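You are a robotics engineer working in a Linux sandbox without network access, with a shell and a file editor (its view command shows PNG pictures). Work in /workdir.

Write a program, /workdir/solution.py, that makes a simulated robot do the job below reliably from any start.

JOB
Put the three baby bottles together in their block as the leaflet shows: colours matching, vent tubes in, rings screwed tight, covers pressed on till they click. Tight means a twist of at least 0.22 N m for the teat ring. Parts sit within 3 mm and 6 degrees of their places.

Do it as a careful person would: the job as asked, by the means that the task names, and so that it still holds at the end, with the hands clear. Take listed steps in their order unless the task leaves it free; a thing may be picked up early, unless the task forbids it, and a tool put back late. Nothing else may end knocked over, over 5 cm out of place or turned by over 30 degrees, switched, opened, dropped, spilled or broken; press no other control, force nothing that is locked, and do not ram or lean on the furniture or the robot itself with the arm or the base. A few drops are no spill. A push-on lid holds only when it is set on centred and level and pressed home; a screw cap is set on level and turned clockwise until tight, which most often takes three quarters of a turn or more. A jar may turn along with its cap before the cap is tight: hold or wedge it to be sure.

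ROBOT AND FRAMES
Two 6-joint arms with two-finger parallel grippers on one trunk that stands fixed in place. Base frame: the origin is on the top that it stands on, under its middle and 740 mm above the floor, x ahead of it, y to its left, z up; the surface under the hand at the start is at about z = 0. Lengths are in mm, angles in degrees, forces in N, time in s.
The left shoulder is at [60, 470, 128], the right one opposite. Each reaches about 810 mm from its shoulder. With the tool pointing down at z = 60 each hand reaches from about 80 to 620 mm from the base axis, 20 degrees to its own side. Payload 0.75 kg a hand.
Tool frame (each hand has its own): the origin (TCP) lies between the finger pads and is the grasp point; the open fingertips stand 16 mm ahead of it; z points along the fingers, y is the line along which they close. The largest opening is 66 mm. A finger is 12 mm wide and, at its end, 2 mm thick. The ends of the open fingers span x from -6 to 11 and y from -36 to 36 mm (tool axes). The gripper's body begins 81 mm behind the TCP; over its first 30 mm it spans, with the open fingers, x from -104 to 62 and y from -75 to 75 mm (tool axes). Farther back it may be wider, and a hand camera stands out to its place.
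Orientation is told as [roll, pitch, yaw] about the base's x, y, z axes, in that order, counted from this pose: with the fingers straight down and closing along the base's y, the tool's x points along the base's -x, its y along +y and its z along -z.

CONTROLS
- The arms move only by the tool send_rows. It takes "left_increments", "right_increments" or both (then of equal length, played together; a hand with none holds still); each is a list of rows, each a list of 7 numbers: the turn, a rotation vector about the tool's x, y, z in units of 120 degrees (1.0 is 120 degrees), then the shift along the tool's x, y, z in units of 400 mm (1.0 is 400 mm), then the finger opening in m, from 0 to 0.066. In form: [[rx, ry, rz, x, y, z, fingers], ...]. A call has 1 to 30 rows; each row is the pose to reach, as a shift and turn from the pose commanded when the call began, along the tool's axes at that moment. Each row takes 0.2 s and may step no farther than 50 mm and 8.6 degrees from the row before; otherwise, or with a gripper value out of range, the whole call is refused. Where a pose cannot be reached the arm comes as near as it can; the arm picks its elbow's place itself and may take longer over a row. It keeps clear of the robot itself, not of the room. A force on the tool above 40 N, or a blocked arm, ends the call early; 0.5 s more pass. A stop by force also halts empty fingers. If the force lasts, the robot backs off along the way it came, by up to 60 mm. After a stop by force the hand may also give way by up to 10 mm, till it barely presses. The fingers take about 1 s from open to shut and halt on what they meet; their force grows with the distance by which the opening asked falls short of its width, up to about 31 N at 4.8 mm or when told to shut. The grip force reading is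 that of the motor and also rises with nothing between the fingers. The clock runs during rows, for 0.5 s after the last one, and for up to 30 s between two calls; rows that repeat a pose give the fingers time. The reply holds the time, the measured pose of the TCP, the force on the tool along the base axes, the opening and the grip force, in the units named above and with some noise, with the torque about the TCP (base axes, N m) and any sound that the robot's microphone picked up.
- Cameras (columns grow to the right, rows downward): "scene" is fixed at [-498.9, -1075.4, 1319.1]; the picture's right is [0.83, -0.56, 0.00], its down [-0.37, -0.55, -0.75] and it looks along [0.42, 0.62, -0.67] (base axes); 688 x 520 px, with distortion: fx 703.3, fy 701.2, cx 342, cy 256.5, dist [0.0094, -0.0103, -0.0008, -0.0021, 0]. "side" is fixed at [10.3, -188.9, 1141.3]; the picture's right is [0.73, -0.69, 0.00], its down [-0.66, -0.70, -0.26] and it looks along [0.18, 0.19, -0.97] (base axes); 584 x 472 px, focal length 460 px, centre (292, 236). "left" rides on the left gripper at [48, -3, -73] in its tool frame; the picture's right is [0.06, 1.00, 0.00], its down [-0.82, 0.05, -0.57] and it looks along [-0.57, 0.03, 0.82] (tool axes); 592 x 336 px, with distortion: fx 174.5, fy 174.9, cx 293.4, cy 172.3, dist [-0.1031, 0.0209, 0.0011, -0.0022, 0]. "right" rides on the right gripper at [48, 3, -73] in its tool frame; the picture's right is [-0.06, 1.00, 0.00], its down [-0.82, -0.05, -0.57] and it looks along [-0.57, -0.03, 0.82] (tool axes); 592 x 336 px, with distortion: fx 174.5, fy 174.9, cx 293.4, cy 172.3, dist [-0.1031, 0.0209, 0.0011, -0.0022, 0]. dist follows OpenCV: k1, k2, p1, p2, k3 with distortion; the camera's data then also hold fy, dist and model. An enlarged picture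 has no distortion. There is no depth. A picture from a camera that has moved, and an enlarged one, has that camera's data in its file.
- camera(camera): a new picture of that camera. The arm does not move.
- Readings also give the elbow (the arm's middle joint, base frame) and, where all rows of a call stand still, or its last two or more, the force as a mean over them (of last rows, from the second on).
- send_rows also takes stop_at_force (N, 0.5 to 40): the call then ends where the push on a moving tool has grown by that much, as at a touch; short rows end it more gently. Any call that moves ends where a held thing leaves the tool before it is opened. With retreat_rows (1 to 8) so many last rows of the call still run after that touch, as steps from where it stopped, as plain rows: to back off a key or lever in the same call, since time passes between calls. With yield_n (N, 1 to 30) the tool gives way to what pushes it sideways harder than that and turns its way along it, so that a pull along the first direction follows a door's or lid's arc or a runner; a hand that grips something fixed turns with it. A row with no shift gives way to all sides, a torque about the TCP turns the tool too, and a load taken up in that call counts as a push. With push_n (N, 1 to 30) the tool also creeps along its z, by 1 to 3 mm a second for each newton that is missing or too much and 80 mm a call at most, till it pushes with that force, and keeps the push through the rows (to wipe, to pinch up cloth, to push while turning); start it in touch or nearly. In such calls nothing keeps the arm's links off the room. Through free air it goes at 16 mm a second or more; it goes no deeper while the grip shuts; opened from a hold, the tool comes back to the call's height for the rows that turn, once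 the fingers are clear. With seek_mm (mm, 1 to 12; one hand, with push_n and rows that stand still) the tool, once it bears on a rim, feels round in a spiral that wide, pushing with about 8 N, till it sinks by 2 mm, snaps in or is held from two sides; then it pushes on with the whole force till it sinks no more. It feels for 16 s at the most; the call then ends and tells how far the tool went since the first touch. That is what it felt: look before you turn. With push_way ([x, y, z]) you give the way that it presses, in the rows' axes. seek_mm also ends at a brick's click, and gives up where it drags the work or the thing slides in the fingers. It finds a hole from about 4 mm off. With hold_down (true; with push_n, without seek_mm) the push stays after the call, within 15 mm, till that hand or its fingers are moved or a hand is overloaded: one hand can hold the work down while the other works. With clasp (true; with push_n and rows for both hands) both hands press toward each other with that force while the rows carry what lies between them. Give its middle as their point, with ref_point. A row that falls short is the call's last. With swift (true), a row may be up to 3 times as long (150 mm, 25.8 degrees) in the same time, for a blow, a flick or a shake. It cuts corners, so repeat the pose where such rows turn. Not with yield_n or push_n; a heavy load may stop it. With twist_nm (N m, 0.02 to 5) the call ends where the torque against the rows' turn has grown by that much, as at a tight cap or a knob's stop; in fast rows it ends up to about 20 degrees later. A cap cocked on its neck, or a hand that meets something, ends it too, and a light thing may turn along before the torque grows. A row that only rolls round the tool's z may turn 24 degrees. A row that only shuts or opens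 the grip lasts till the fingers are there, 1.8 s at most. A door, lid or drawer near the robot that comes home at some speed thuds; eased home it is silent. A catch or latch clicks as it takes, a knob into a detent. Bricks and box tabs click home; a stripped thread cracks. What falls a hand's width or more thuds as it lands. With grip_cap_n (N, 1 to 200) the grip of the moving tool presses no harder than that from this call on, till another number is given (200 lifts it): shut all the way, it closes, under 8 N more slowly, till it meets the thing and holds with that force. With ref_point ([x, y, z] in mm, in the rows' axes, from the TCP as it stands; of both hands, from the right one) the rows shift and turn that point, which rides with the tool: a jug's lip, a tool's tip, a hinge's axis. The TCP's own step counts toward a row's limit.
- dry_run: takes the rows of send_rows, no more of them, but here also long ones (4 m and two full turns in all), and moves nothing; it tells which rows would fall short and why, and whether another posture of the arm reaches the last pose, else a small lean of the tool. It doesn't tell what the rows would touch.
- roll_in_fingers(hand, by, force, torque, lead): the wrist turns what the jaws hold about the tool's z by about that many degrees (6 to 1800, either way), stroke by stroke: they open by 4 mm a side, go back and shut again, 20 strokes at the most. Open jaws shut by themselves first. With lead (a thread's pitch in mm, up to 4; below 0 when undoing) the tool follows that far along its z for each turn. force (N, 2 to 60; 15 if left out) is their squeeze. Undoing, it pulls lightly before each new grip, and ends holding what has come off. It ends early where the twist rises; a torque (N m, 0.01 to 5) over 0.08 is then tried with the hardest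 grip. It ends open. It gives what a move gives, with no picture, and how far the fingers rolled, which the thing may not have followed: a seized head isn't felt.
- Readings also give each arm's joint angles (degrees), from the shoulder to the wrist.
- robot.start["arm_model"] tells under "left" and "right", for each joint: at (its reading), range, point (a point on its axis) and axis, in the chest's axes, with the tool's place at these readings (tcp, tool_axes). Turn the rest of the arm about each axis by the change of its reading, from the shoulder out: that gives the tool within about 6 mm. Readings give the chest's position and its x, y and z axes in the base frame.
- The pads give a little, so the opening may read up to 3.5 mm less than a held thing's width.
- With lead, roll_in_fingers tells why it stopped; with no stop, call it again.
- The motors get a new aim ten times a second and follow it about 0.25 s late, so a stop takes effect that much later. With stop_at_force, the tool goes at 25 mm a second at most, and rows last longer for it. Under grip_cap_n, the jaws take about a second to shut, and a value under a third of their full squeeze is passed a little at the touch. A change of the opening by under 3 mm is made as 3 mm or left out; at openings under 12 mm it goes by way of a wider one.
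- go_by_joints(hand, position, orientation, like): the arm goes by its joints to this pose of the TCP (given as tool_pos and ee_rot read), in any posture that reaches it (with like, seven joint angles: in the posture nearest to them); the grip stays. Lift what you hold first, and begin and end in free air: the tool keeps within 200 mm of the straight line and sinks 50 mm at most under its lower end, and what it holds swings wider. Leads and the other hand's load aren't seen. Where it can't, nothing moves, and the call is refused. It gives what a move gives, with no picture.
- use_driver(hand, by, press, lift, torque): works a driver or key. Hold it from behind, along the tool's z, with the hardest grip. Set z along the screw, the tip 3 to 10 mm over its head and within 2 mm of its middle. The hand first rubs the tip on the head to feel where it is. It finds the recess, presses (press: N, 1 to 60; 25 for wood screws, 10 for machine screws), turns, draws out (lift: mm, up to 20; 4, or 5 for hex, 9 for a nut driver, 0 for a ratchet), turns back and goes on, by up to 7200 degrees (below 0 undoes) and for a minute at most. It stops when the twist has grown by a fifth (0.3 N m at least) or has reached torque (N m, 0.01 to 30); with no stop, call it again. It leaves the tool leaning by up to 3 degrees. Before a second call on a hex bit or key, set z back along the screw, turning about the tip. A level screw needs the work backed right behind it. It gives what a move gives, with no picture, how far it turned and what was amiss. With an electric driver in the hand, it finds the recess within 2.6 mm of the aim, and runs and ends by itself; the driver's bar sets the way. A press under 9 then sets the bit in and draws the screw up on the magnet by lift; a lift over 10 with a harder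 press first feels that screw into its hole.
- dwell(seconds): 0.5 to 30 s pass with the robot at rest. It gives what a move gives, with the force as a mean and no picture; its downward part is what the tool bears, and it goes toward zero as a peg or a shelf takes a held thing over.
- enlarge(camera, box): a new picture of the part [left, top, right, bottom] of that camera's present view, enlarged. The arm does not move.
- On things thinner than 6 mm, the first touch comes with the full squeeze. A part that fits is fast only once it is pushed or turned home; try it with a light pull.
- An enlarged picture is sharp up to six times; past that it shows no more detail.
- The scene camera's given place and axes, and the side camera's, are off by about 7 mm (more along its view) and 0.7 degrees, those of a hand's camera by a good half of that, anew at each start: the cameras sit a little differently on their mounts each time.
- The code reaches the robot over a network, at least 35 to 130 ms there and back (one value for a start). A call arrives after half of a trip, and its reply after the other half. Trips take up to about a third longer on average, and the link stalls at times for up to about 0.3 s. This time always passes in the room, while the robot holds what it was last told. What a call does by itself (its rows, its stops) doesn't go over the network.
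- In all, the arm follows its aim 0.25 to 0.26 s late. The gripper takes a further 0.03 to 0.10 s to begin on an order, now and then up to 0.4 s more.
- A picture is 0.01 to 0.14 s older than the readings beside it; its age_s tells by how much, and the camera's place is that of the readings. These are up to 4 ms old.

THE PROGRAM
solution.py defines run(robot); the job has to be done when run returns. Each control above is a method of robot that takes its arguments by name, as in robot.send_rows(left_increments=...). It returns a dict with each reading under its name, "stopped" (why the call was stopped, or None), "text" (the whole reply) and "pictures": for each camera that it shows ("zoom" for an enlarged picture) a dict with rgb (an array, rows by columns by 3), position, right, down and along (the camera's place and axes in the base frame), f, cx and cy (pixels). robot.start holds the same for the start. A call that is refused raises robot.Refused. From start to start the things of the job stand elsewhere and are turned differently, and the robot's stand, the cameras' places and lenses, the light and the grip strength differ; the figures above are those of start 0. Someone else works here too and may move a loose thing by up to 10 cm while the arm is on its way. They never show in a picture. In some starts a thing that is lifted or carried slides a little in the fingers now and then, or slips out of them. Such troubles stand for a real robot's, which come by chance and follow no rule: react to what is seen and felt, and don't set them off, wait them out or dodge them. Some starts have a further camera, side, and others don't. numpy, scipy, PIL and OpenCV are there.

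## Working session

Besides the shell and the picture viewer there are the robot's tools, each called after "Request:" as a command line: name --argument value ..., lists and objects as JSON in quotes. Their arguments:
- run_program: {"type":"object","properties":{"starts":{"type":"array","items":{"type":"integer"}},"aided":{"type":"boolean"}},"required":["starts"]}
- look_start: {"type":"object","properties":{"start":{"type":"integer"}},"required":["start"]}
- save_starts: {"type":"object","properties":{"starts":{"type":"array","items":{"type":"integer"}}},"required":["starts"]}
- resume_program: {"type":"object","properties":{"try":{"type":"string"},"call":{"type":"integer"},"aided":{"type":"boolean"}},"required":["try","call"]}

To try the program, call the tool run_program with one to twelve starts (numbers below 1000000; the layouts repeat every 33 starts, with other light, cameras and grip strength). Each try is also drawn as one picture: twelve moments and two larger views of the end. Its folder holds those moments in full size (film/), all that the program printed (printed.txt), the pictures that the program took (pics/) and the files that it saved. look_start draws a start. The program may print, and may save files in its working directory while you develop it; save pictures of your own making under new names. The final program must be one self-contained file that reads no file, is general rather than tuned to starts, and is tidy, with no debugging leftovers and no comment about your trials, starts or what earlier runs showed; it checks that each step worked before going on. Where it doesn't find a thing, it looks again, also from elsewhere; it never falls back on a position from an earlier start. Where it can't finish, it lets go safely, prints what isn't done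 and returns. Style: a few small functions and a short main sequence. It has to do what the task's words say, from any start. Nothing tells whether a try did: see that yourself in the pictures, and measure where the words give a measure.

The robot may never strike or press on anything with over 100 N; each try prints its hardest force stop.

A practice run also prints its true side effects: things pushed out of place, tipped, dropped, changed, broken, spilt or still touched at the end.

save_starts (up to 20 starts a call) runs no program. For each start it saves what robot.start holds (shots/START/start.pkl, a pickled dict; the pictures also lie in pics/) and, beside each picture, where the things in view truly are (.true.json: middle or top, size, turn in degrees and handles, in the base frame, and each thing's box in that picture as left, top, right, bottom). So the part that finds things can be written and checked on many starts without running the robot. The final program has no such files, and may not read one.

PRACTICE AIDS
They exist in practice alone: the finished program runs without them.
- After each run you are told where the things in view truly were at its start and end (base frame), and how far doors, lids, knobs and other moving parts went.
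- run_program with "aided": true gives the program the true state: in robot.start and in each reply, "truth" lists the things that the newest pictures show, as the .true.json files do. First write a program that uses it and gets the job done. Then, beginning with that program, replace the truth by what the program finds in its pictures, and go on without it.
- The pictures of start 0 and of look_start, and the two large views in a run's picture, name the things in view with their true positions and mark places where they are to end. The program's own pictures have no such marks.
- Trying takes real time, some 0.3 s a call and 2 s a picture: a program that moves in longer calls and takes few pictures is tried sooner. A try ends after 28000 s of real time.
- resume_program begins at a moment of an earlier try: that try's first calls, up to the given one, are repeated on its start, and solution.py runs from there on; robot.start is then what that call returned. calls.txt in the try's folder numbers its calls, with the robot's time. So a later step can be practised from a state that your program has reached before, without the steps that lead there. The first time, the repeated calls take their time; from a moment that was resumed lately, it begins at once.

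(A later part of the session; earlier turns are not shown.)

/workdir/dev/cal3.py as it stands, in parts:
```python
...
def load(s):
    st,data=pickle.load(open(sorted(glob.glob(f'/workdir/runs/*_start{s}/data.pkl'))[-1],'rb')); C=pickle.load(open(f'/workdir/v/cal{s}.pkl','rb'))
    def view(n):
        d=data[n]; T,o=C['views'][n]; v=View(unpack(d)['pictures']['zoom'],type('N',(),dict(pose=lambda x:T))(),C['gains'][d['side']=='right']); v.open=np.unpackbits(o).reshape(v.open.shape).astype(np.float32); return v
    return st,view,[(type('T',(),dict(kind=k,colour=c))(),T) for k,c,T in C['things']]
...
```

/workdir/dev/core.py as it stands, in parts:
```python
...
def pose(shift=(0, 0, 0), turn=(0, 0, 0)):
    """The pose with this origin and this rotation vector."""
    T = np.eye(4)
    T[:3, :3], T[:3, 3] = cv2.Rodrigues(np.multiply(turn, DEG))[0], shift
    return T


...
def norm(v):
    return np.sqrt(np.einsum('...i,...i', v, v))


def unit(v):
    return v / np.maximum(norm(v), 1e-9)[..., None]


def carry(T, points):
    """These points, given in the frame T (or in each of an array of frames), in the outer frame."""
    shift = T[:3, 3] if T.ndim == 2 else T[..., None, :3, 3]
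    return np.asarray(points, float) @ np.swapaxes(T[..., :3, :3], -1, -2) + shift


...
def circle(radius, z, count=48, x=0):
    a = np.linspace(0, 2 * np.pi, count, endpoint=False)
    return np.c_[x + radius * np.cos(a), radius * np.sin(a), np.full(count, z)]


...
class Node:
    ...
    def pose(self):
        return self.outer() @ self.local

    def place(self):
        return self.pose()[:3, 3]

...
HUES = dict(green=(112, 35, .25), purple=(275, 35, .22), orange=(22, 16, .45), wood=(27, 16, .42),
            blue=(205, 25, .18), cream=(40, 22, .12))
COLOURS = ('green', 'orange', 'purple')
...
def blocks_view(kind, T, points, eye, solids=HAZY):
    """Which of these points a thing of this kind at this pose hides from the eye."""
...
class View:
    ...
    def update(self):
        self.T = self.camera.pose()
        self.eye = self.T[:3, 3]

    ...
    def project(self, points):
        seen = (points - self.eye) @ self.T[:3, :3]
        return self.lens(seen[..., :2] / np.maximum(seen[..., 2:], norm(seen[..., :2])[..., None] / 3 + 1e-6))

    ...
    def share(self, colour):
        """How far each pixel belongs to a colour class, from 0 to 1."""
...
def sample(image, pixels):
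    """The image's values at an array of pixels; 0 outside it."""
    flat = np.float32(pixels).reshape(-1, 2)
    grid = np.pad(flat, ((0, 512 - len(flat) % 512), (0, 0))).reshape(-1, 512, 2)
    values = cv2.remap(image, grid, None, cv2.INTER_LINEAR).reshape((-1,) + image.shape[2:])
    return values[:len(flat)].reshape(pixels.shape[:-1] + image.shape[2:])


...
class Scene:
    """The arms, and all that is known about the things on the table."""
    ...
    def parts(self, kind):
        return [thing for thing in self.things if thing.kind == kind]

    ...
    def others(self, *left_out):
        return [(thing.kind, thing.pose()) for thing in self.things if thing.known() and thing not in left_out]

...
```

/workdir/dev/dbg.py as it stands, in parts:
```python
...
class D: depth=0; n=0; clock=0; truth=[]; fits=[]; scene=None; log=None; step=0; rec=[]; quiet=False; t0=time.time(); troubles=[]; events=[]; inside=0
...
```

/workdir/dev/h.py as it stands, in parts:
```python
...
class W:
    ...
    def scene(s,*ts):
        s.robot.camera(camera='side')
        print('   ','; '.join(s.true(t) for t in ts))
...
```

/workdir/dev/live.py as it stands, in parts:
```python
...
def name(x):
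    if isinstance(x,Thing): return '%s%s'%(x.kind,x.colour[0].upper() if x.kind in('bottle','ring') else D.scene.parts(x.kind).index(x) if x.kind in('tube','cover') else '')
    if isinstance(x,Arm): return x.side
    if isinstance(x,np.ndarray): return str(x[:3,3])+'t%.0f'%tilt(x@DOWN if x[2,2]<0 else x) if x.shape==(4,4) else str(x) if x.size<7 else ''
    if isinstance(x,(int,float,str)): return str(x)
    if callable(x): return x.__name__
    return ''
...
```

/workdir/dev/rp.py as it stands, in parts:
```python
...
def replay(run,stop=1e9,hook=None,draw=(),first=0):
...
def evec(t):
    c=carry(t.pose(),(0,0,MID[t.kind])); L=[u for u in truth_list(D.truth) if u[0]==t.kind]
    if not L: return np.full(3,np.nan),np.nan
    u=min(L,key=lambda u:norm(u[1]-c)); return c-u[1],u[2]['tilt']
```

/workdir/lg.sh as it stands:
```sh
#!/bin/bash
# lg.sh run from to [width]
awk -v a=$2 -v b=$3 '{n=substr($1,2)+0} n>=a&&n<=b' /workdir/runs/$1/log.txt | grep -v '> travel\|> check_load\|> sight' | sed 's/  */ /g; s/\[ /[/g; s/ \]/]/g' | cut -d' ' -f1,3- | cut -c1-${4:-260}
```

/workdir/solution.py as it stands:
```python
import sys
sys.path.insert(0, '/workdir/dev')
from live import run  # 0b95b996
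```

View /workdir/v/a.png

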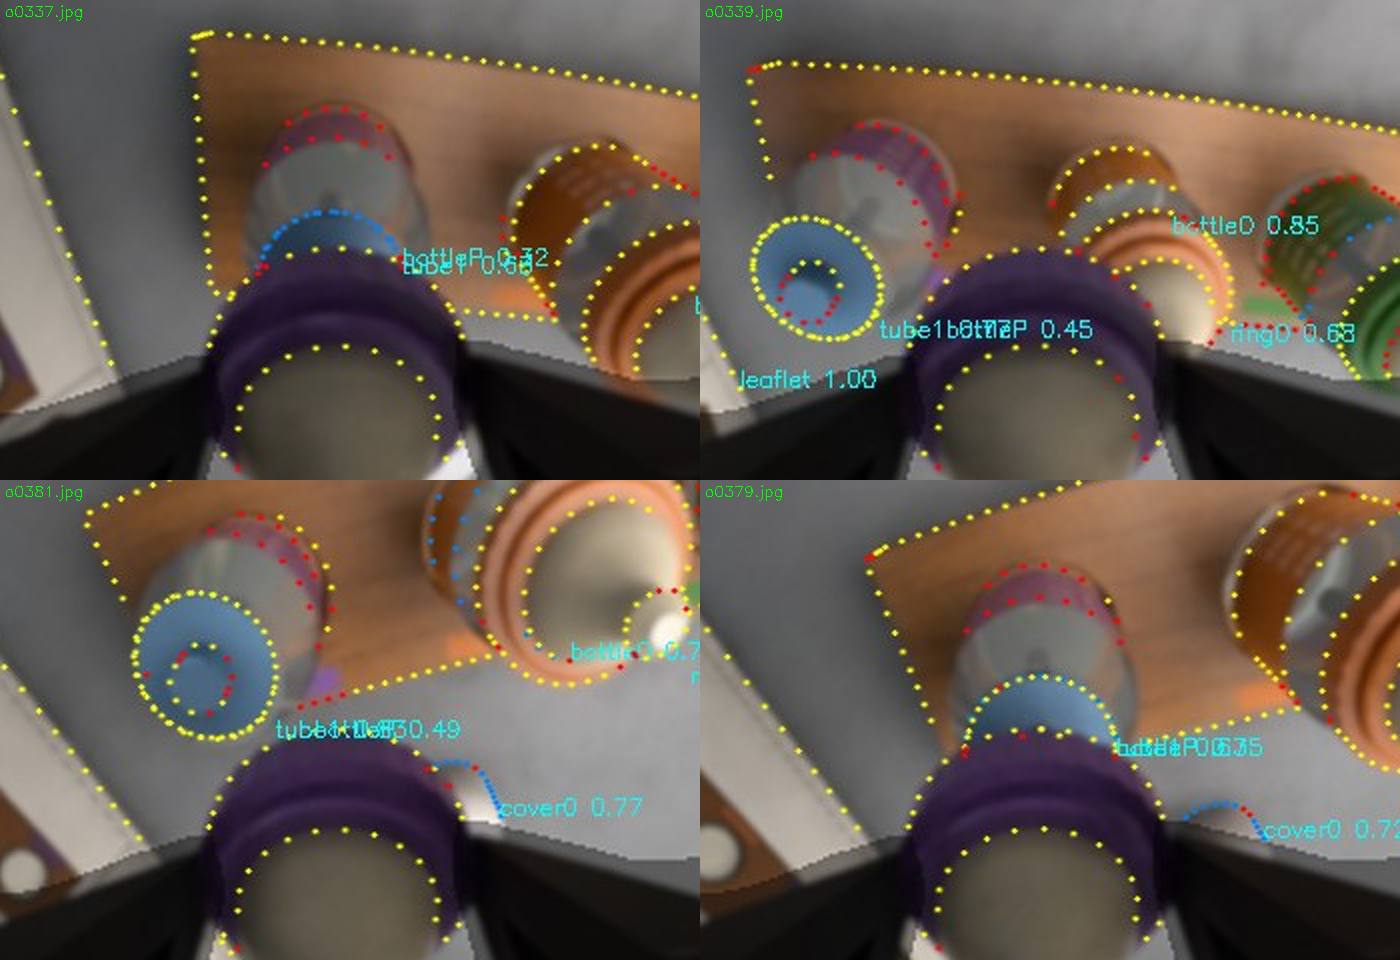

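```bash
cd /workdir; ./lg.sh 031_start54 330 385 230
```

```text
#330 . r11 p[158.9 -130.3 42.6] F[0 -1 0] Tz0.03 gap66.0 
#331 look r ringP 0.65 v1.0 s0.7 [160.4 -133.8 -0.1] e[-3 0 -1] t0/0
#332 . r10 p[158.8 -126.1 20.9] F[-1 2 0] Tz-0.03 gap66.0 
#332 home [0.3 -5.2 21.3] -> [0.6 -1.1 -0.2]
#333 . r1 p[158.7 -125.2 21.1] F[0 0 0] Tz0.05 gap49.0 {'grip_cap_n': 200} 
#334 . r12 p[159.4 -125.5 76.3] F[2 2 -1] Tz0.04 gap49.0 
#335 look r ringP 0.73 v0.8 s0.3 [4. 0. 20.9] ax[-9.8 0.2] e[-3 0 -1] t0/0
#335 > put right bottleP [0. 0. 105.5]t0 [380.7 -11.3 134.7]t10
#336 . r21 p[379.2 -2.2 177.4] F[1 1 -1] Tz0.05 gap49.0 
#337 look r -bottleP 0.32 v0.4 s1.1 [96. -0.7 8.1] ax[0.1 -0.1] e[-2 -2 0] t0/0; ringP 0.73 v0.8 s0.5 [4. 0.1 21.] ax[-10.2 0.3] e[-2 -2 -1] t1/0; -tube1 0.63 v0.3 s0.5 [-1.6 -0.6 41.4] ax[0. 0.] e[-3 -2 -1] t0/0
#337 > peek right bottleP [380.8 -11.6 113.5]
#338 . r12 p[317.3 -2.6 200.7] F[-2 -5 -4] Tz-0.05 gap49.0 
#339 look r block 0.70 v0.4 s1.0 [286.2 6.8 -0.] e[-2 -1 0] t0/0; bottleO 0.85 v0.2 s0.5 [0.1 -0. 8.2] ax[0. -0.1] e[-3 0 0] t0/0; bottleP 0.45 v0.6 s1.3 [97.4 -1.1 8.1] ax[0.1 -0.1] e[-1 -2 0] t0/0; ringO 0.68 v0.5 s0.6 [-0.1 -0.
#340 . r12 p[380. -1.4 177.4] F[1 3 -1] Tz0.00 gap49.0 
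#341 . r11 p[380.9 -2. 150.2] F[9 12 3] Tz0.00 gap49.0 
#342 look r -bottleP 0.00 v0.2 s0.0 [97.2 -1.1 8.1] ax[0.1 -0.1] e[-1 -2 0] t0/0; ringP 0.73 v0.8 s0.1 [3.9 0.1 21.3] ax[-10.3 0.2] e[-3 -2 -1] t0/1; -tube1 0.00 v0.0 s0.0 [-0.7 0.8 41.4] ax[0. 0.] e[-3 -2 -1] t0/0
#342 home [0.3 0.8 -0.4] -> [0.3 0.8 -0.4]
#343 . r18 p[380.3 -4.1 142.4] F[-5 -6 -4] Tz0.01 gap49.0 
#343 at [-0.2 -0.9 6.8] aim 5.7
#344 . r16 p[381.5 -2.9 142.1] F[0 0 0] Tz0.04 gap49.0 
#344 at [1. -0.1 6.4] aim 1.2
#345 look r -bottleP 0.04 v0.2 s0.8 [97.2 -1.1 8.1] ax[0.1 -0.1] e[-1 -2 0] t0/0; ringP 0.71 v0.8 s0.2 [3.9 0.1 21.5] ax[-10.3 0.2] e[-2 -1 -2] t0/1; -tube1 0.00 v0.0 s0.0 [-0.7 0.8 41.4] ax[0. 0.] e[-3 -2 -1] t0/0
#346 . r16 p[381.5 -2.4 140.7] F[3 3 0] Tz0.00 gap49.0 
#346 at [0.8 0.4 5.] aim 1.2
#347 look r -bottleP 0.01 v0.2 s0.6 [97.1 -1.2 8.1] ax[0.1 -0.1] e[-1 -2 0] t0/0; ringP 0.75 v0.8 s0.5 [3.9 0.1 21.3] ax[-10.8 0.2] e[-2 -2 -2] t0/0; -tube1 0.00 v0.0 s0.0 [-0.7 0.9 41.4] ax[0. 0.] e[-3 -3 -1] t0/0
#348 . r16 p[381.3 -2.2 140.3] F[6 9 4] Tz0.00 gap48.6 
#348 at [0.4 0.5 4.7] aim 1.2
#349 look r -bottleP 0.00 v0.2 s0.0 [97.1 -1.2 8.1] ax[0.1 -0.1] e[-1 -3 0] t0/0; ringP 0.72 v0.8 s0.2 [3.9 0.1 21.4] ax[-10.7 0.1] e[-2 -2 -1] t0/1; -tube1 0.00 v0.0 s0.0 [-0.7 0.9 41.4] ax[0. 0.] e[-4 -3 -1] t0/0
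#350 . r16 p[381.8 -1.6 141.4] F[0 1 -2] Tz-0.07 gap48.6 
#350 at [1.1 1. 5.7] aim 1.2
#351 look r -bottleP 0.00 v0.2 s0.4 [97. -1.2 8.1] ax[0.1 -0.1] e[-1 -2 0] t0/0; ringP 0.76 v0.8 s0.5 [4. 0.1 21.3] ax[-11.2 0.2] e[-3 -2 -1] t1/0; -tube1 0.00 v0.0 s0.0 [-0.7 0.9 41.4] ax[0. 0.] e[-4 -4 -1] t0/0
#352 . r16 p[381.4 -3.2 140.8] F[6 8 2] Tz0.03 gap48.6 
#352 at [0.6 -0.5 5.1] aim 1.2
#353 look r -bottleP 0.03 v0.2 s0.7 [97. -1.3 8.1] ax[0.1 -0.1] e[-1 -2 0] t0/0; ringP 0.73 v0.8 s0.1 [4. 0.1 21.3] ax[-11.3 0.1] e[-2 -2 -2] t0/0; -tube1 0.00 v0.0 s0.0 [-0.7 0.9 41.4] ax[0. 0.] e[-3 -2 -1] t0/0
#354 . r16 p[382.4 -2.8 141.5] F[5 9 3] Tz-0.03 gap48.6 
#354 at [1.7 -0.1 5.8] aim 1.2
#355 look r -bottleP 0.02 v0.2 s0.7 [97. -1.3 8.1] ax[0.1 -0.1] e[-1 -2 0] t0/0; ringP 0.74 v0.8 s0.3 [4. 0.1 21.4] ax[-11. -0.1] e[-3 -2 -1] t0/1; -tube1 0.00 v0.0 s0.0 [-0.7 0.9 41.4] ax[0. 0.] e[-4 -2 -1] t0/0
#356 . r16 p[381.7 -1.1 143.5] F[3 4 2] Tz0.08 gap48.6 
#356 at [1. 1.6 7.8] aim 1.2
#357 look r -bottleP 0.00 v0.2 s0.0 [97. -1.3 8.1] ax[0.1 -0.1] e[-1 -2 0] t0/0; ringP 0.77 v0.8 s0.3 [4. 0.1 21.2] ax[-11.3 -0.1] e[-3 -2 -1] t1/0; -tube1 0.00 v0.0 s0.0 [-0.7 0.9 41.4] ax[0. 0.] e[-4 -2 0] t0/0
#358 . r17 p[379.3 -5.3 140.4] F[-4 -7 -3] Tz-0.01 gap48.6 
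#358 at [-1.5 -2.6 4.7] aim 1.2
#359 look r -bottleP 0.07 v0.2 s0.5 [97. -1.3 8.1] ax[0.1 -0.1] e[-1 -2 0] t0/0; ringP 0.76 v0.8 s0.1 [4. 0.1 21.2] ax[-11.3 -0.] e[-2 -2 -2] t1/0; -tube1 0.00 v0.0 s0.0 [-0.7 0.9 41.4] ax[0. 0.] e[-2 -1 -1] t0/0
#360 . r16 p[383.3 -1.5 143.5] F[4 5 3] Tz-0.01 gap48.6 
#360 at [2.6 1.2 7.8] aim 1.2
#361 look r -bottleP 0.00 v0.2 s0.0 [96.9 -1.3 8.1] ax[0.1 -0.1] e[-1 -2 0] t0/0; ringP 0.77 v0.8 s0.2 [4.1 0.1 21.2] ax[-11.5 -0.] e[-2 -2 -1] t1/0; -tube1 0.00 v0.0 s0.0 [-0.7 0.9 41.4] ax[0. 0.] e[-1 1 0] t0/0
#362 . r17 p[380. -3.3 143.1] F[-2 -5 -1] Tz0.02 gap48.6 
#362 at [-0.8 -0.7 7.4] aim 1.2
#363 look r -bottleP 0.00 v0.2 s0.0 [96.9 -1.3 8.1] ax[0.1 -0.1] e[-1 -2 0] t0/0; ringP 0.73 v0.8 s0.2 [4.1 0.1 21.2] ax[-11.6 0.] e[-3 -3 -2] t1/0; -tube1 0.00 v0.0 s0.0 [-0.7 0.9 41.4] ax[0. 0.] e[-1 1 0] t0/0
#364 . r17 p[382.1 -3.8 140.7] F[6 10 6] Tz0.02 gap48.6 
#364 at [1.3 -1.2 5.] aim 1.2
#365 look r -bottleP 0.00 v0.2 s0.0 [96.9 -1.3 8.1] ax[0.1 -0.1] e[-1 -2 0] t0/1; ringP 0.74 v0.8 s0.1 [4.1 0.1 21.2] ax[-11.5 -0.] e[-3 -2 -2] t1/0; -tube1 0.00 v0.0 s0.0 [-0.7 0.9 41.4] ax[0. 0.] e[-3 -2 -1] t0/1
#366 . r16 p[382.9 -0.7 143.3] F[4 4 3] Tz0.05 gap48.6 
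#366 at [2.2 1.9 7.6] aim 1.2
#367 look r -bottleP 0.00 v0.2 s0.0 [96.9 -1.3 8.1] ax[0.1 -0.1] e[-1 -2 0] t0/0; ringP 0.74 v0.8 s0.3 [4. 0.1 21.2] ax[-11.9 -0.] e[-3 -2 -1] t1/1; -tube1 0.00 v0.0 s0.0 [-0.7 0.9 41.4] ax[0. 0.] e[-3 -1 0] t0/0
#368 . r17 p[379.1 -4.1 139.2] F[2 4 0] Tz0.01 gap48.6 
#368 at [-1.6 -1.5 3.5] aim 1.2
#369 look r -bottleP 0.00 v0.2 s0.0 [96.9 -1.4 8.1] ax[0.1 -0.1] e[-1 -1 0] t0/1; ringP 0.69 v0.8 s0.2 [4. 0.1 21.3] ax[-11.7 -0.1] e[-3 -1 -2] t1/1; -tube1 0.00 v0.0 s0.0 [-0.7 0.9 41.4] ax[0. 0.] e[-1 -1 -1] t0/1
#370 . r15 p[382.6 -3.1 143.1] F[-8 -10 -4] Tz-0.06 gap48.6 
#370 at [1.7 -0.6 7.4] aim 1.2
#371 look r -bottleP 0.04 v0.2 s0.7 [96.9 -1.4 8.1] ax[0.1 -0.1] e[-1 -2 0] t0/0; ringP 0.73 v0.8 s0.1 [4. 0.1 21.3] ax[-11.8 -0.1] e[-3 -2 -2] t1/1; -tube1 0.00 v0.0 s0.0 [-0.7 0.9 41.4] ax[0. 0.] e[-1 -2 0] t0/0
#372 . r17 p[380.2 -0.5 143.] F[2 2 1] Tz0.05 gap48.6 
#372 at [-0.4 2. 7.3] aim 1.2
#373 look r -bottleP 0.00 v0.2 s0.0 [96.9 -1.4 8.1] ax[0.1 -0.1] e[-1 -2 0] t0/0; ringP 0.73 v0.8 s0.3 [4. 0.1 21.2] ax[-12.1 -0.1] e[-2 -3 -2] t1/1; -tube1 0.00 v0.0 s0.0 [-0.7 0.9 41.4] ax[0. 0.] e[-1 -2 0] t0/0
#374 . r17 p[379.3 -5.4 140.9] F[-3 -4 -2] Tz-0.08 gap48.6 
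#374 at [-1.6 -2.9 5.3] aim 1.2
#375 look r -bottleP 0.07 v0.2 s0.8 [96.9 -1.4 8.1] ax[0.1 -0.1] e[-1 -2 0] t0/0; ringP 0.72 v0.8 s0.1 [4. 0.1 21.2] ax[-12. -0.1] e[-3 -3 -2] t1/1; -tube1 0.00 v0.0 s0.0 [-0.7 0.9 41.4] ax[0. 0.] e[-1 -1 -1] t0/0
#375 !! TROUBLE a ring does not go onto its seat
#375 > recover 
#376 . r3 p[379. -5.9 140.9] F[-2 -2 -2] Tz-0.02 gap48.6 
#377 . r11 p[379.4 -4.9 170.7] F[7 10 2] Tz-0.02 gap48.6 
#377 > fit_next ring
#377 > install ringP bottleP
#377 > put right bottleP [0. 0. 105.5]t0 [382.4 -12.8 135.]t12
#378 . r14 p[381.2 -2.5 179.3] F[8 11 3] Tz-0.03 gap48.6 
#379 look r -bottleP 0.35 v0.4 s0.7 [96.7 -1.5 8.1] ax[0.1 -0.1] e[-1 -2 0] t0/0; ringP 0.74 v0.8 s0.3 [4.1 0.1 21.1] ax[-11.8 -0.1] e[-3 -2 -1] t0/1; tube1 0.67 v0.4 s1.2 [-0.8 1.6 41.5] ax[0. 0.] e[-2 -1 -1] t0/0
#379 > peek right bottleP [382.2 -12.3 113.4]
#380 . r11 p[354.6 23. 202.2] F[6 12 3] Tz-0.03 gap48.6 
#381 look r block 0.67 v0.2 s1.5 [286.1 5.6 -0.] e[-2 -2 0] t0/0; -bottleO 0.76 v0.2 s1.9 [-0.5 -1.1 8.] ax[0. 0.1] e[-3 -2 0] t0/0; bottleP 0.49 v0.5 s1.1 [96.8 -2.7 8.1] ax[0.1 -0.1] e[-2 -4 0] t0/0; ringO 0.74 v0.9 s1.9 [1.3 -1
#382 . r11 p[379. -4.4 182.] F[5 8 2] Tz-0.03 gap48.6 
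#383 . r11 p[379.3 -5.4 150.6] F[0 0 -1] Tz-0.09 gap48.6 
#384 look r -bottleP 0.00 v0.2 s0.0 [96.4 -3. 8.1] ax[0.1 -0.1] e[-2 -4 0] t0/0; ringP 0.76 v0.8 s0.5 [4.2 0.1 20.8] ax[-12.2 -0.] e[-3 -2 -1] t1/0; -tube1 0.00 v0.0 s0.0 [-0.2 1.2 41.5] ax[0. 0.] e[-2 -1 -1] t0/0
#385 . r10 p[380. -3.4 151.9] F[8 12 2] Tz-0.02 gap48.6 
#385 home [-0.7 -1.6 -0.1] -> [0.3 0.6 1.1]
```

```bash
cd /workdir; cat dev/t37.py; cat dev/rp.py; ls runs | tail -30; cat dev/t32.py
```

```text
"""relative error load - holder at each release, from the last free look"""
from rp import *
def one(run):
    out=[]; marks=[int(l.split()[0][1:]) for l in open('/workdir/runs/%s/log.txt'%run) if ' LOWER ' in l and 'tips' not in l]
    R0=Fake(run); looks=sorted(R0.file); want={max(k for k in looks if k<m) for m in marks}; blk=[]
    def hook(S,n,arm,v,fits,R):
        if S.block.known() and n>60: blk.append((norm(evec(S.block)[0][:2]),n))
        if n in want and arm.held and arm.held.holder:
            t=arm.held; h=t.holder
            r=[x[2] for x in R.rec[:n] if x[0]=='send_rows'][-1]
            # estimate of the load as the arm's own reading has it
            
            e=evec(t)[0]
            if norm((t.place()-(h.pose()@t.seat)[:3,3])[:2])>15: return
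            eh=evec(h)[0]
            if h is S.block:
                u=[u for u in truth_list(D.truth) if u[0]=='block']
                if not u: return
                u=u[0]; yaw=np.arctan2(h.pose()[1,0],h.pose()[0,0])/DEG; dy=(yaw-u[2]['yaw']+90)%180-90
                eh=eh+t.seat[0,3]*dy*DEG*h.pose()[:3,1]
            out.append((t.kind,n,e-eh))
    try: replay(run,STOPAT.get(run,1e9),hook)
    except Exception as e: print(run,repr(e))
    return run,out,max(blk) if blk else 0
STOPAT={'028_start0':390,'027_start0':330,'027_start5':400}
if __name__=='__main__':
    from multiprocessing import Pool
    A={}
    for run,out,blk in Pool(2).imap(one,sys.argv[1:]):
        print(run,'worst block',blk,' '.join('%s%d%s'%(k[0],n,e) for k,n,e in out).replace('  ',' ').replace('[ ','['),flush=True)
        for k,n,e in out: A.setdefault(k,[]).append(e)
    for k,v in A.items(): v=np.array(v); v=v[np.isfinite(v).all(1)]; print(k,len(v),'xy rms %.2f max %.1f z %.1f+-%.1f'%(np.sqrt((v[:,:2]**2).sum(1).mean()),norm(v[:,:2]).max(),v[:,2].mean(),v[:,2].std()))
"""offline replay of a recorded run with the present core"""
import sys,glob,os,pickle,json
sys.path.insert(0,'/workdir/dev')
src=open('/workdir/dev/core.py').read()+open('/workdir/dev/dbg.py').read()
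exec(compile(src,'core+dbg','exec'))
class Fake:
    def __init__(s,run):
        s.dir='/workdir/runs/'+run; s.start,s.rec,s.events=pickle.load(open(s.dir+'/rec.pkl','rb'))
        files=sorted((f for f in glob.glob(s.dir+'/pics/*.png') if not os.path.basename(f).startswith('000_')),key=lambda f:int(os.path.basename(f).split('_')[0]))
        ns=[i+1 for i,r in enumerate(s.rec) if r[0] in('camera','enlarge')]; assert len(ns)==len(files),(len(ns),len(files)); s.file=dict(zip(ns,files))
    def reply(s,**k):
        r=s.rec[s.n][2]; s.n+=1; D.n=s.n; D.truth=r.get('truth') or D.truth
        return dict(r,pictures={c:dict(p,rgb=cv2.imread(s.file[s.n])[:,:,::-1].copy()) for c,p in r['pictures'].items()})
    camera=enlarge=reply
def replay(run,stop=1e9,hook=None,draw=(),first=0):
    R=Fake(run); S=D.scene=Scene(R); fits={}
    fit0,acc0=S.fit,S.accept
    def fit(view,t,*a,**k): fits[t]=f=fit0(view,t,*a,**k); return f
    def acc(view,t,f): fits[t]=f; acc0(view,t,f)
    S.fit,S.accept=fit,acc
    dec=lambda c:S.things[c[1]] if c[0]=='T' else S.arms[c[1]] if c[0]=='A' else S.sought if c[0]=='L' else c[1]
    for n,m,args,*fl in R.events:
        if n>stop: break
        if fl and fl[0]:
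            for t,(t.handled,h,t.seat,t.play,t.fitted,_) in zip(S.things,fl[0]): t.holder=None if h is None else S.things[h]
            S.sought=[t for t,f in zip(S.things,fl[0]) if f[-1]]
        a=[dec(c) for c in args]
        if m=='take':
            if n: a[0].take(R.rec[n-1][2])
        elif m=='look':
            R.n=n; fits.clear(); v=S.look(*a)
            if n+1 in draw: cv2.imwrite('/tmp/r%04d.jpg'%(n+1),overlay(v,fits.items(),2),[1,92])
            if hook: hook(S,n+1,a[0],v,fits,R)
        else: getattr(S,m)(*a)
    return S
def evec(t):
    c=carry(t.pose(),(0,0,MID[t.kind])); L=[u for u in truth_list(D.truth) if u[0]==t.kind]
    if not L: return np.full(3,np.nan),np.nan
    u=min(L,key=lambda u:norm(u[1]-c)); return c-u[1],u[2]['tilt']
021_start5
021_start6
022_start0
022_start6
023_start0
024_start0
024_start3
024_start5
025_start0
025_start5
026_start0
027_start0
027_start3
027_start5
028_start0
028_start1
028_start16
028_start32
029_start33
029_start34
029_start49
030_start33
030_start34
030_start49
031_start40
031_start46
031_start54
031_start60
031_start63
031_start67
"""true offsets during lowering"""
import pickle,sys,re,numpy as np
np.set_printoptions(precision=1,suppress=True)
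run,kind=sys.argv[1:3]; lo,hi=(int(x) for x in sys.argv[3:5]) if len(sys.argv)>3 else (0,1e9)
s,rec,ev=pickle.load(open('/workdir/runs/%s/rec.pkl'%run,'rb')); rows=[]
for l in open('/workdir/runs/%s/log.txt'%run):
    m=re.match(r'#(\d+) \S+\s+(at|LOWER) (.*)',l)
    if not m or not lo<=int(m[1])<=hi: continue
    n=int(m[1])
    if m[2]=='at':
        nm,k,r=rec[n-1]; side='left' if 'left_increments' in k else 'right'; T=r.get('truth') or []; p=np.array(r[side+'_tool_pos'])
        near={u['name']:u for u in sorted(T,key=lambda u:-np.hypot(*(np.array(u['centre'])-p)[:2])) if np.hypot(*(np.array(u['centre'])-p)[:2])<(150 if 'block' in u['name'] else 40)}
        c=lambda nm:np.array(near[nm]['centre']) if nm in near else np.full(3,np.nan)
        if kind=='bottle' and 'bottle block' in near:
            a=np.radians(near['bottle block']['yaw']); d=c('vented bottle')-c('bottle block'); u=np.array([np.cos(a),np.sin(a),0]); d=d-u*95*np.round(d@u/95)-(0,0,49); x='b%s t%s'%(d,near.get('vented bottle',{}).get('tilt'))
        elif kind=='ring': x='r%s t%s tube%s bt%s'%(c('teat ring')-c('vented bottle')-(0,0,76),near.get('teat ring',{}).get('tilt'),(c('vent tube')-c('vented bottle'))[:2],near.get('vented bottle',{}).get('tilt'))
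        elif kind=='cover': x='c%s t%s'%(c('teat cover')-c('teat ring')-(0,0,10),near.get('teat cover',{}).get('tilt'))
        elif kind=='tube': x='t%s t%s'%(c('vent tube')-c('vented bottle')-(0,0,28),near.get('vent tube',{}).get('tilt'))
        else: x=''
        rows.append('#%d %s est%s F%s %s'%(n,'STIR' if len(k[side+'_increments'])==30 else '',m[3],np.round(r[side+'_wrist_force']).astype(int),x))
    if m[2]=='LOWER' or 0:
        if m[3].startswith(kind): print(re.sub(r' +',' ',' | '.join(rows)).replace('[ ','[').replace('. ',' ').replace('.]',']'))
        rows=[]

if rows: print(re.sub(r' +',' ',' | '.join(rows)).replace('[ ','[').replace('. ',' ').replace('.]',']'))
```

```bash
cd /workdir; cat dev/dbg.py; cat mk.sh build.sh
```

```text
# ================================================================ development harness
import time, traceback, pickle, os, sys
np.set_printoptions(precision=1, suppress=True, linewidth=220)
NAMES={'tube stand':'stand','bottle leaflet':'leaflet','bottle block':'block','vented bottle':'bottle','teat ring':'ring','teat cover':'cover','vent tube':'tube'}
MID=dict(stand=42,leaflet=0,block=15,bottle=56,ring=26.5,cover=24.5,tube=42.5)
class D: depth=0; n=0; clock=0; truth=[]; fits=[]; scene=None; log=None; step=0; rec=[]; quiet=False; t0=time.time(); troubles=[]; events=[]; inside=0
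def log(*a): print('#%d %.0fs'%(D.n,D.clock)+'  '*D.depth,*a,file=D.log,flush=True)
def name(x):
    if isinstance(x,Thing): return '%s%s'%(x.kind,x.colour[0].upper() if x.kind in('bottle','ring') else D.scene.parts(x.kind).index(x) if x.kind in('tube','cover') else '')
    if isinstance(x,Arm): return x.side
    if isinstance(x,np.ndarray): return str(x[:3,3])+'t%.0f'%tilt(x@DOWN if x[2,2]<0 else x) if x.shape==(4,4) else str(x) if x.size<7 else ''
    if isinstance(x,(int,float,str)): return str(x)
    if callable(x): return x.__name__
    return ''
class Wrap:
    def __init__(s,robot): s.robot=robot; s.start=robot.start; s.Refused=robot.Refused; D.truth=robot.start.get('truth',[])
    def __getstate__(s): return {}
    def __getattr__(s,nm):
        if nm.startswith('__') or nm=='robot': raise AttributeError
        def f(**k):
            if D.n>=CAP: raise SystemError('call cap')
            r=getattr(s.robot,nm)(**k); D.n+=1; D.clock=r.get('clock',D.clock); D.last=r
            D.rec.append((nm,k,{a:(b if a!='pictures' else {c:{e:g for e,g in d.items() if e!='rgb'} for c,d in b.items()}) for a,b in r.items()}))
            if r.get('truth'): D.truth=r['truth']
            if nm=='send_rows':
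                side='left' if 'left_increments' in k else 'right'
                extra=[l for l in r['text'].split('\n') if (not l.startswith(('clock','left','right','chest')) or 'out of reach' in l) and l.strip()]
                log('. %s%d p%s F%s Tz%.2f gap%.1f'%(side[0],len(k[side+'_increments']),np.array(r[side+'_tool_pos']),np.round(r[side+'_wrist_force']).astype(int),r[side+'_torque'][2],r[side+'_finger_gap']),{a:b for a,b in k.items() if 'incr' not in a} or '',' | '.join(extra)[:200])
            return r
        return f
def truth_list(truth):
    out=[]
    for t in truth:
        if t['name'] not in NAMES: continue
        k=NAMES[t['name']]; c=np.array(t['centre'],float)
        if k=='leaflet': c=carry(pose(c*[1,1,0],(0,0,t['yaw'])),(0,-96.5,0))
        out.append((k,c,t))
    return out
def err(t):
    c=carry(t.pose(),(0,0,MID[t.kind])); L=[u for u in truth_list(D.truth) if u[0]==t.kind]
    if not L: return ''
    u=min(L,key=lambda u:norm(u[1]-c)); return ' e%s t%.0f/%d'%(np.round(c-u[1]).astype(int),tilt(t.pose()),u[2]['tilt'])
def overlay(view,fits,k=1.5):
    im=np.clip(view.image[:,:,::-1],0,255)*(.6+.4*view.open[:,:,None]); im=cv2.resize(im.astype(np.uint8),None,fx=k,fy=k,interpolation=cv2.INTER_CUBIC)
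    for th,f in fits:
        if hasattr(f.edges,'weight'):
            for u,w in zip(f.edges.pixels,f.edges.weight): cv2.circle(im,tuple(np.int32(((u+.5)*k-.5)*16)),13,((0,255,255) if th.seen else (255,128,0)) if w>.4 else (0,0,255),-1,cv2.LINE_AA,4)
            if th.kind!='fingers': cv2.putText(im,'%s %.2f'%(name(th),f.share),tuple(np.int32(f.edges.pixels.max(0)*k)),0,.38,(255,255,0),1)
    cv2.putText(im,'#%d'%D.n,(4,16),0,.55,(255,255,255),2)
    return im
def traced(fn):
    @functools.wraps(fn)
    def g(*a,**k):
        log('>',fn.__name__,' '.join(filter(None,map(name,a)))); D.depth+=1
        try: r=fn(*a,**k)
        except Trouble as e:
            if not hasattr(e,'told'): e.told=True; log('!! TROUBLE',e); D.troubles.append('#%d %s'%(D.n,e))
            raise
        finally: D.depth-=1
        if isinstance(r,(bool,np.bool_)): log('<',r)
        return r
    return g
def patch():
    G=globals()
    for nm in TRACE:
        if '.' in nm: c,m=nm.split('.'); hasattr(G[c],m) and setattr(G[c],m,traced(getattr(G[c],m)))
        elif nm in G: G[nm]=traced(G[nm])
    fit0,accept0,look0,trim0,insist0,init0=Scene.fit,Scene.accept,Scene.look,Arm.home_in,insist,Scene.__init__
    def init(s,*a): D.scene=s; init0(s,*a)
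    def fit(s,view,thing,*a,**k): f=fit0(s,view,thing,*a,**k); D.fits[thing]=f; return f
    def accept(s,view,thing,f): D.fits[thing]=f; accept0(s,view,thing,f)
    def look(s,arm,*a,**k):
        D.fits={}; before={t:t.credit for t in s.things}; v=look0(s,arm,*a,**k); cv2.imwrite('o%04d.jpg'%D.n,overlay(v,D.fits.items()),[1,88]); out=[]
        for t,f in D.fits.items():
            if t.kind=='fingers': continue
            near=norm((t.place()-carry(arm.tool.pose(),(0,0,20)))[:2])<75 or t is arm.held; changed=bool(before[t])!=bool(t.credit) or t.credit<before[t]
            if near or changed:
                L=inv(arm.tool.pose())@t.pose() if t is arm.held else t.local if t.parent else t.pose()
                out.append('%s%s%s %.2f v%.1f s%.1f %s%s%s'%('' if t.seen else '-',name(t),'(c%d>%d)'%(before[t],t.credit) if changed else '',f.share,f.shown,getattr(f,'stretch',0),L[:3,3],' ax%s'%(L[:2,2]/DEG) if t.parent else '',err(t)))
        log('look',arm.side[0],'; '.join(out)); return v
    def trim(s,T,point,*a):
        m0=s.miss(T,point); trim0(s,T,point,*a); log('home',m0,'->',s.miss(T,point))
    feel0,let0=feel_down,let_go
    def low(scene,arm,T,point,*a):
        f0=arm.follow
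        def f(*b): f0(*b); log('   at',arm.miss(T,point),'aim',a[0])
        arm.follow=f
        try: return feel0(scene,arm,T,point,*a)
        finally: del arm.follow
    def let(scene,arm,holder=None):
        if arm.held: log('LOWER',name(arm.held),'[]',True)
        return let0(scene,arm,holder)
    G['feel_down'],G['let_go']=low,let
    def ins(scene,step,*a):
        if D.step<SKIP: D.step+=1; return
        pickle.dump(scene,open('ck%d.pkl'%D.step,'wb')); log('=== step',D.step,step,'real %.0f'%(time.time()-D.t0)); D.step+=1
        if D.step>STOP: raise Trouble('stop')
        return insist0(scene,step,*a)
    def flags():
        S=D.scene; return [(t.handled,S.things.index(t.holder) if t.holder else None,t.seat,t.play,t.fitted,t in S.sought) for t in S.things]
    def event(cls,m):
        f0=getattr(cls,m)
        def f(s,*a):
            code=lambda x:('T',D.scene.things.index(x)) if isinstance(x,Thing) else ('A',D.scene.arms.index(x)) if isinstance(x,Arm) else ('L',len(x)) if m=='look' and isinstance(x,list) and isinstance(x[0],Thing) else ('V',x)
            top=not D.inside; D.inside+=1
            if top and hasattr(D.scene,'things'): D.events.append((D.n,m,[('A',D.scene.arms.index(s))] if cls is Arm else [code(x) for x in a],flags() if m=='look' else None))
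            try: return f0(s,*a)
            finally: D.inside-=1
        setattr(cls,m,f)
    Scene.fit,Scene.accept,Scene.look,Arm.home_in,G['insist'],Scene.__init__=fit,accept,look,trim,ins,init
    event(Arm,'take')
    for m in 'look lose doubt expect shake grasp release settle'.split(): event(Scene,m)
TRACE='peek sight check_load reach_for pick put let_go install stroke screw click_on recover inspect Scene.park Scene.travel Scene.lose fit_next withdraw'.split()
real_run=run; SKIP=0; STOP=99; CAP=1000; RESUME=None
def run(robot):
    D.log=open('log.txt','w'); patch(); w=Wrap(robot)
    if RESUME:
        class U(pickle.Unpickler):
            def find_class(s,m,n): return globals()[n] if n in globals() and not m.startswith('numpy') else super().find_class(m,n)
        S=D.scene=U(open(RESUME,'rb')).load(); S.robot=w
        for a in S.arms: a.robot=w
        Scene.__new__=lambda c,*a:S; Scene.__init__=lambda *a:None
    try: real_run(w)
    except Exception: log(traceback.format_exc()); print(traceback.format_exc()[-500:])
    finally:
        pickle.dump((robot.start,D.rec,D.events),open('rec.pkl','wb'))
        print('calls %d clock %.0f real %.0f steps %d troubles %d'%(D.n,D.clock,time.time()-D.t0,D.step,len(D.troubles)),'; '.join(D.troubles)[:300])
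#!/bin/bash
# mk.sh [python settings]  -> development solution.py
cd /workdir; ./build.sh; cat dev/core.py dev/dbg.py > dev/live.py; echo "$1" >> dev/live.py; python3 -m py_compile dev/live.py
printf "import sys\nsys.path.insert(0, '/workdir/dev')\nfrom live import run  # $(md5sum < dev/live.py | cut -c1-8)\n" > solution.py
#!/bin/bash
cd /workdir; cat src/[0-9]*.py > dev/core.py
```

```bash
cd /workdir/dev; export OMP_NUM_THREADS=1 OPENBLAS_NUM_THREADS=1; cat > t60.py <<'E'
"""true place of bottles in their pockets, and of tubes, over time"""
import pickle,sys,numpy as np
np.set_printoptions(precision=2,suppress=True)
A=[];B=[]
for run in sys.argv[1:]:
    s,rec,ev=pickle.load(open('/workdir/runs/%s/rec.pkl'%run,'rb')); 
    for nm,k,r in rec[::5]:
        T=r.get('truth') or []
        b=[u for u in T if u['name']=='bottle block']
        if not b: continue
        b=b[0]; a=np.radians(b['yaw']); u=np.array([np.cos(a),np.sin(a),0]); v=np.array([-u[1],u[0],0])
        for t in T:
            if t['name']=='vented bottle' and abs(t['centre'][2]-64)<1:
                d=np.array(t['centre'])-b['centre']
                if abs(d@v)<10: A.append((d@u-95*np.round(d@u/95),d@v,t['tilt']))
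    last=T
print(last[:2])
A=np.array(A); print(len(A),A.std(0),np.percentile(np.hypot(A[:,0],A[:,1]),[50,90,99,100]),np.percentile(A[:,2],[50,90,99,100]))
E
python3 t60.py 031_start40 031_start46 031_start54 031_start60 031_start63 031_start67
cat > t61.py <<'E'
"""hue of the bands of seated bottles"""
from rp import *
def one(run):
    H={c:[] for c in COLOURS}
    def hook(S,n,arm,v,fits,R):
        for b in S.parts('bottle'):
            if b.parent is S.block and norm(b.place()-v.eye)<330:
                P=carry(b.pose(),np.vstack([circle(27.2,z,36) for z in (40,50,60,70)]))
                out=(P-b.place())*(1,1,0); P=P[(unit(out)*unit(v.eye-P)).sum(1)>.1]
                for kind,T in S.others(b)+([(arm.held.kind,arm.held.pose())] if arm.held and arm.held is not b else []): P=P[~blocks_view(kind,T,P,v.eye)]
                if len(P)<10: continue
                px=v.project(P); px=px[sample(v.open,px)>.9]
                if len(px)>10: H[b.colour].append((np.median((sample(v.hsv[0],px)+(200 if b.colour=='purple' else 0))%360-(200 if b.colour=='purple' else 0))%360,np.median(sample(v.hsv[1],px)),np.median(sample(v.share(b.colour),px))))
    try: replay(run,300,hook)
    except Exception as e: print(run,repr(e))
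    return run,H
if __name__=='__main__':
    from multiprocessing import Pool
    np.set_printoptions(precision=2)
    for run,H in Pool(2).imap(one,sys.argv[1:]):
        for c,v in H.items():
            v=np.array(v); print(run,c,len(v),'hue',np.percentile(v[:,0],[5,50,95]).round(),'sat',np.percentile(v[:,1],[5,50,95]),'share',np.percentile(v[:,2],[5,25,50]),flush=True)
E
time python3 t61.py 031_start40 031_start46 031_start54 031_start60 031_start63 031_start67
```

```text
[{'name': 'bottle block', 'centre': [291.0, -129.0, 15.0], 'size': [290.0, 90.0, 30.0], 'yaw': -176.0, 'tilt': 0, 'foot_top_z': [0.0, 30.0]}, {'name': 'vented bottle', 'centre': [385.0, -121.0, 64.0], 'size': [54.0, 54.0, 112.0], 'yaw': -123.0, 'tilt': 0, 'foot_top_z': [8.0, 120.0]}]
1605 [0.72 0.75 0.1 ] [0.99 1.62 2.08 2.24] [0. 0. 0. 1.]
031_start40 green 23 hue [ 64.  74. 105.] sat [0.41 0.58 0.63] share [0.   0.09 0.35]
031_start40 orange 33 hue [23. 26. 27.] sat [0.7  0.85 0.88] share [1. 1. 1.]
031_start40 purple 33 hue [287. 315. 332.] sat [0.34 0.38 0.43] share [0.   0.   0.13]
031_start46 green 15 hue [45. 51. 74.] sat [0.46 0.54 0.61] share [0. 0. 0.]
031_start46 orange 34 hue [24. 26. 27.] sat [0.65 0.77 0.8 ] share [0.99 1.   1.  ]
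031_start46 purple 20 hue [267. 292. 345.] sat [0.31 0.33 0.42] share [0.   0.48 0.69]
031_start54 green 20 hue [ 37.  50. 106.] sat [0.52 0.6  0.66] share [0. 0. 0.]
031_start54 orange 30 hue [25. 26. 27.] sat [0.72 0.84 0.89] share [1. 1. 1.]
031_start54 purple 27 hue [286. 292. 314.] sat [0.29 0.4  0.46] share [0.28 0.65 0.98]
031_start60 green 13 hue [38. 61. 74.] sat [0.34 0.55 0.62] share [0. 0. 0.]
031_start60 orange 10 hue [25. 26. 27.] sat [0.67 0.72 0.78] share [1. 1. 1.]
031_start60 purple 18 hue [292. 311. 335.] sat [0.36 0.4  0.41] share [0.   0.   0.44]
031_start63 green 15 hue [47. 53. 70.] sat [0.57 0.61 0.62] share [0. 0. 0.]
031_start63 orange 26 hue [23. 26. 27.] sat [0.69 0.84 0.87] share [1. 1. 1.]
031_start63 purple 20 hue [287. 297. 327.] sat [0.36 0.41 0.45] share [0.   0.37 1.  ]
031_start67 green 15 hue [45. 51. 77.] sat [0.54 0.65 0.68] share [0. 0. 0.]
031_start67 orange 32 hue [24. 25. 26.] sat [0.73 0.8  0.85] share [1. 1. 1.]
031_start67 purple 21 hue [282. 313. 347.] sat [0.33 0.37 0.45] share [0.  0.1 0.3]
real	1m17.176s
user	2m30.184s
sys	0m1.149s
```

```bash
cd /workdir/dev; export OMP_NUM_THREADS=1 OPENBLAS_NUM_THREADS=1; cat > t62.py <<'E'
"""relative error load - holder near the seat, under variants"""
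from rp import *
V=os.environ.get('V','')
if 'p' in V:
    settle0,shake0=Scene.settle,Scene.shake
    Scene.settle=lambda s,t,seat,slack: settle0(s,t,seat,.6 if t.kind=='bottle' else slack)
    Scene.shake=lambda s,t,a: None if t.kind=='bottle' and t.parent is s.block and a==1.5 else shake0(s,t,a)
if 'h' in V: HUES.update(green=(97,50,.25),purple=(297,52,.22))
if 'n' in V:
    outline0=outline
    def outline(thing,eye):
        P=outline0(thing,eye)
        if thing.kind=='bottle' and any(t.parent is thing for t in D.scene.things): P=[p for p in P if p[0]!='any']
        return P
def one(run):
    E={}; sh=[]
    def hook(S,n,arm,v,fits,R):
        for b in S.parts('bottle'):
            if b.parent is S.block and b in fits and b.shown>.4 and norm(b.place()-v.eye)<300: sh.append((fits[b].share,b.seen))
        t=arm.held
        if t and t.holder and t.kind!='bottle':
            h=t.holder; d=t.place()-(h.pose()@t.seat)[:3,3]
            if norm(d[:2])<6 and d[2]<20:
                e=evec(t)[0]-evec(h)[0]
                if np.isfinite(e).all(): E.setdefault((t.kind,name(t)),[]).append(e)
    try: replay(run,min(640,STOPAT.get(run,1e9)),hook)
    except Exception as e: print(run,repr(e))
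    return run,{k:np.mean(v,0) for k,v in E.items()},np.mean(sh,0)
STOPAT={'028_start0':390,'027_start0':330,'027_start5':400,'031_start54':450}
if __name__=='__main__':
    from multiprocessing import Pool
    A={}
    for run,out,sh in Pool(2).imap(one,sys.argv[1:]):
        print(V,run,'share %.2f seen %.2f'%tuple(sh),' '.join('%s%s'%(k[1],e[:2]) for k,e in out.items() if k[0]=='ring').replace('  ',' ').replace('[ ','['),flush=True)
        for k,e in out.items(): A.setdefault(k[0],[]).append(e)
    for k,v in A.items(): v=np.array(v); print(V,k,len(v),'xy rms %.2f max %.1f z %.1f+-%.1f'%(np.sqrt((v[:,:2]**2).sum(1).mean()),norm(v[:,:2]).max(),v[:,2].mean(),v[:,2].std()))
E
R="031_start40 031_start46 031_start54 031_start60 031_start63 031_start67 030_start33 030_start49"
(for V in - p ph phn pn; do V=$V python3 t62.py $R; done) > /tmp/t62.txt 2>&1 &
sleep 575; cat /tmp/t62.txt
```

```text
- 031_start40 share 0.73 seen 0.96 ringG[-1.5 -0.9] ringO[0.2 0.4] ringP[-0.3 -0.1]
- 031_start46 share 0.73 seen 1.00 ringG[-0.1 -1.1] ringO[-0.8 -0.7] ringP[-0.6 -0.2]
- 031_start54 share 0.68 seen 0.95 ringG[0.1 -1. ] ringO[0.4 -0.2] ringP[-1.8 1.4]
- 031_start60 share 0.67 seen 0.94 ringO[0.1 -0.1] ringG[0.1 -0.3] ringP[-0.6 0.3]
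- 031_start63 share 0.74 seen 1.00 ringG[0.4 0.1] ringO[-0.3 -1.2] ringP[-0.9 -1.1]
- 031_start67 share 0.69 seen 0.98 ringO[0.6 0. ] ringP[-1.1 -0.4] ringG[0.1 0.6]
- 030_start33 share 0.72 seen 1.00 ringG[0.2 0.1] ringO[-0.3 1.1] ringP[-1.2 0.3]
- 030_start49 share 0.50 seen 0.64 ringO[0.8 -1. ] ringG[0.3 -0.4] ringP[-1.2 -1.5]
- tube 24 xy rms 1.36 max 2.8 z 0.5+-1.0
- ring 24 xy rms 1.08 max 2.3 z -0.0+-1.5
- cover 18 xy rms 0.79 max 1.6 z 0.4+-0.6
p 031_start40 share 0.74 seen 0.96 ringG[-1. -0.7] ringO[1. -0.2] ringP[0.5 -0.6]
p 031_start46 share 0.73 seen 1.00 ringG[-0.3 -0.5] ringO[-0.7 -0.3] ringP[-0.3 -0.9]
p 031_start54 share 0.69 seen 0.97 ringG[-0.2 -0.6] ringO[-0.  0.2] ringP[-1.5 0. ]
p 031_start60 share 0.67 seen 0.91 ringO[0. -0.] ringG[0.3 -0.4] ringP[-0.5 0.5]
p 031_start63 share 0.74 seen 1.00 ringG[0.5 -0.1] ringO[0.2 -0.6] ringP[-0.7 -0.9]
p 031_start67 share 0.68 seen 0.98 ringO[0.4 0. ] ringP[-0.7 -0.4] ringG[0.6 0.3]
p 030_start33 share 0.71 seen 1.00 ringG[0.4 0.2] ringO[-0.2 1. ] ringP[-0.7 -0.4]
p 030_start49 share 0.51 seen 0.63 ringO[0.2 -1.1] ringG[0.6 -0.1] ringP[-0.4 -1.7]
p tube 24 xy rms 1.39 max 3.2 z 0.5+-0.9
p ring 24 xy rms 0.87 max 1.7 z -0.1+-1.6
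p cover 18 xy rms 0.80 max 1.6 z 0.4+-0.6
ph 031_start40 share 0.81 seen 1.00 ringG[-0.9 -0.6] ringO[0.8 -0.1] ringP[0.4 -0.6]
ph 031_start46 share 0.78 seen 1.00 ringG[-0.4 -0.7] ringO[-0.8 -0.6] ringP[-0.2 -0.9]
ph 031_start54 share 0.72 seen 1.00 ringG[-0.1 -0.5] ringO[-0.  0.4] ringP[-1.5 -0. ]
ph 031_start60 share 0.77 seen 1.00 ringO[0.1 -0.2] ringG[0.3 -0.7] ringP[-0.3 -0.1]
ph 031_start63 share 0.83 seen 1.00 ringG[0.4 -0.3] ringO[-0.3 -1.2] ringP[-0.6 -0.9]
ph 031_start67 share 0.77 seen 1.00 ringO[0.2 -0.1] ringP[-1.1 -0.5] ringG[0.6 -0.2]
ph 030_start33 share 0.80 seen 1.00 ringG[0.3 0.2] ringO[-0.1 1. ] ringP[-0.7 -0.5]
ph 030_start49 share 0.67 seen 0.89 ringO[0.2 -1.2] ringG[0.7 -0.9] ringP[-0.3 -1.4]
ph tube 24 xy rms 1.31 max 3.1 z 0.6+-0.9
ph ring 24 xy rms 0.91 max 1.5 z 0.0+-1.7
ph cover 18 xy rms 0.77 max 1.4 z 0.4+-0.6
phn 031_start40 share 0.81 seen 1.00 ringG[-0.9 -0.6] ringO[0.8 -0.1] ringP[0.4 -0.6]
phn 031_start46 share 0.78 seen 1.00 ringG[-0.4 -0.7] ringO[-0.8 -0.6] ringP[-0.2 -0.9]
phn 031_start54 share 0.72 seen 1.00 ringG[-0.1 -0.5] ringO[-0.  0.4] ringP[-1.5 -0. ]
phn 031_start60 share 0.77 seen 1.00 ringO[0.1 -0.2] ringG[0.3 -0.7] ringP[-0.3 -0.1]
phn 031_start63 share 0.83 seen 1.00 ringG[0.4 -0.3] ringO[-0.3 -1.2] ringP[-0.6 -0.9]
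phn 031_start67 share 0.77 seen 1.00 ringO[0.2 -0.1] ringP[-1.1 -0.5] ringG[0.6 -0.2]
phn 030_start33 share 0.80 seen 1.00 ringG[0.3 0.2] ringO[-0.1 1. ] ringP[-0.7 -0.5]
phn 030_start49 share 0.67 seen 0.89 ringO[0.2 -1.2] ringG[0.7 -0.9] ringP[-0.3 -1.4]
phn tube 24 xy rms 1.31 max 3.1 z 0.6+-0.9
phn ring 24 xy rms 0.91 max 1.5 z 0.0+-1.7
phn cover 18 xy rms 0.77 max 1.4 z 0.4+-0.6
```

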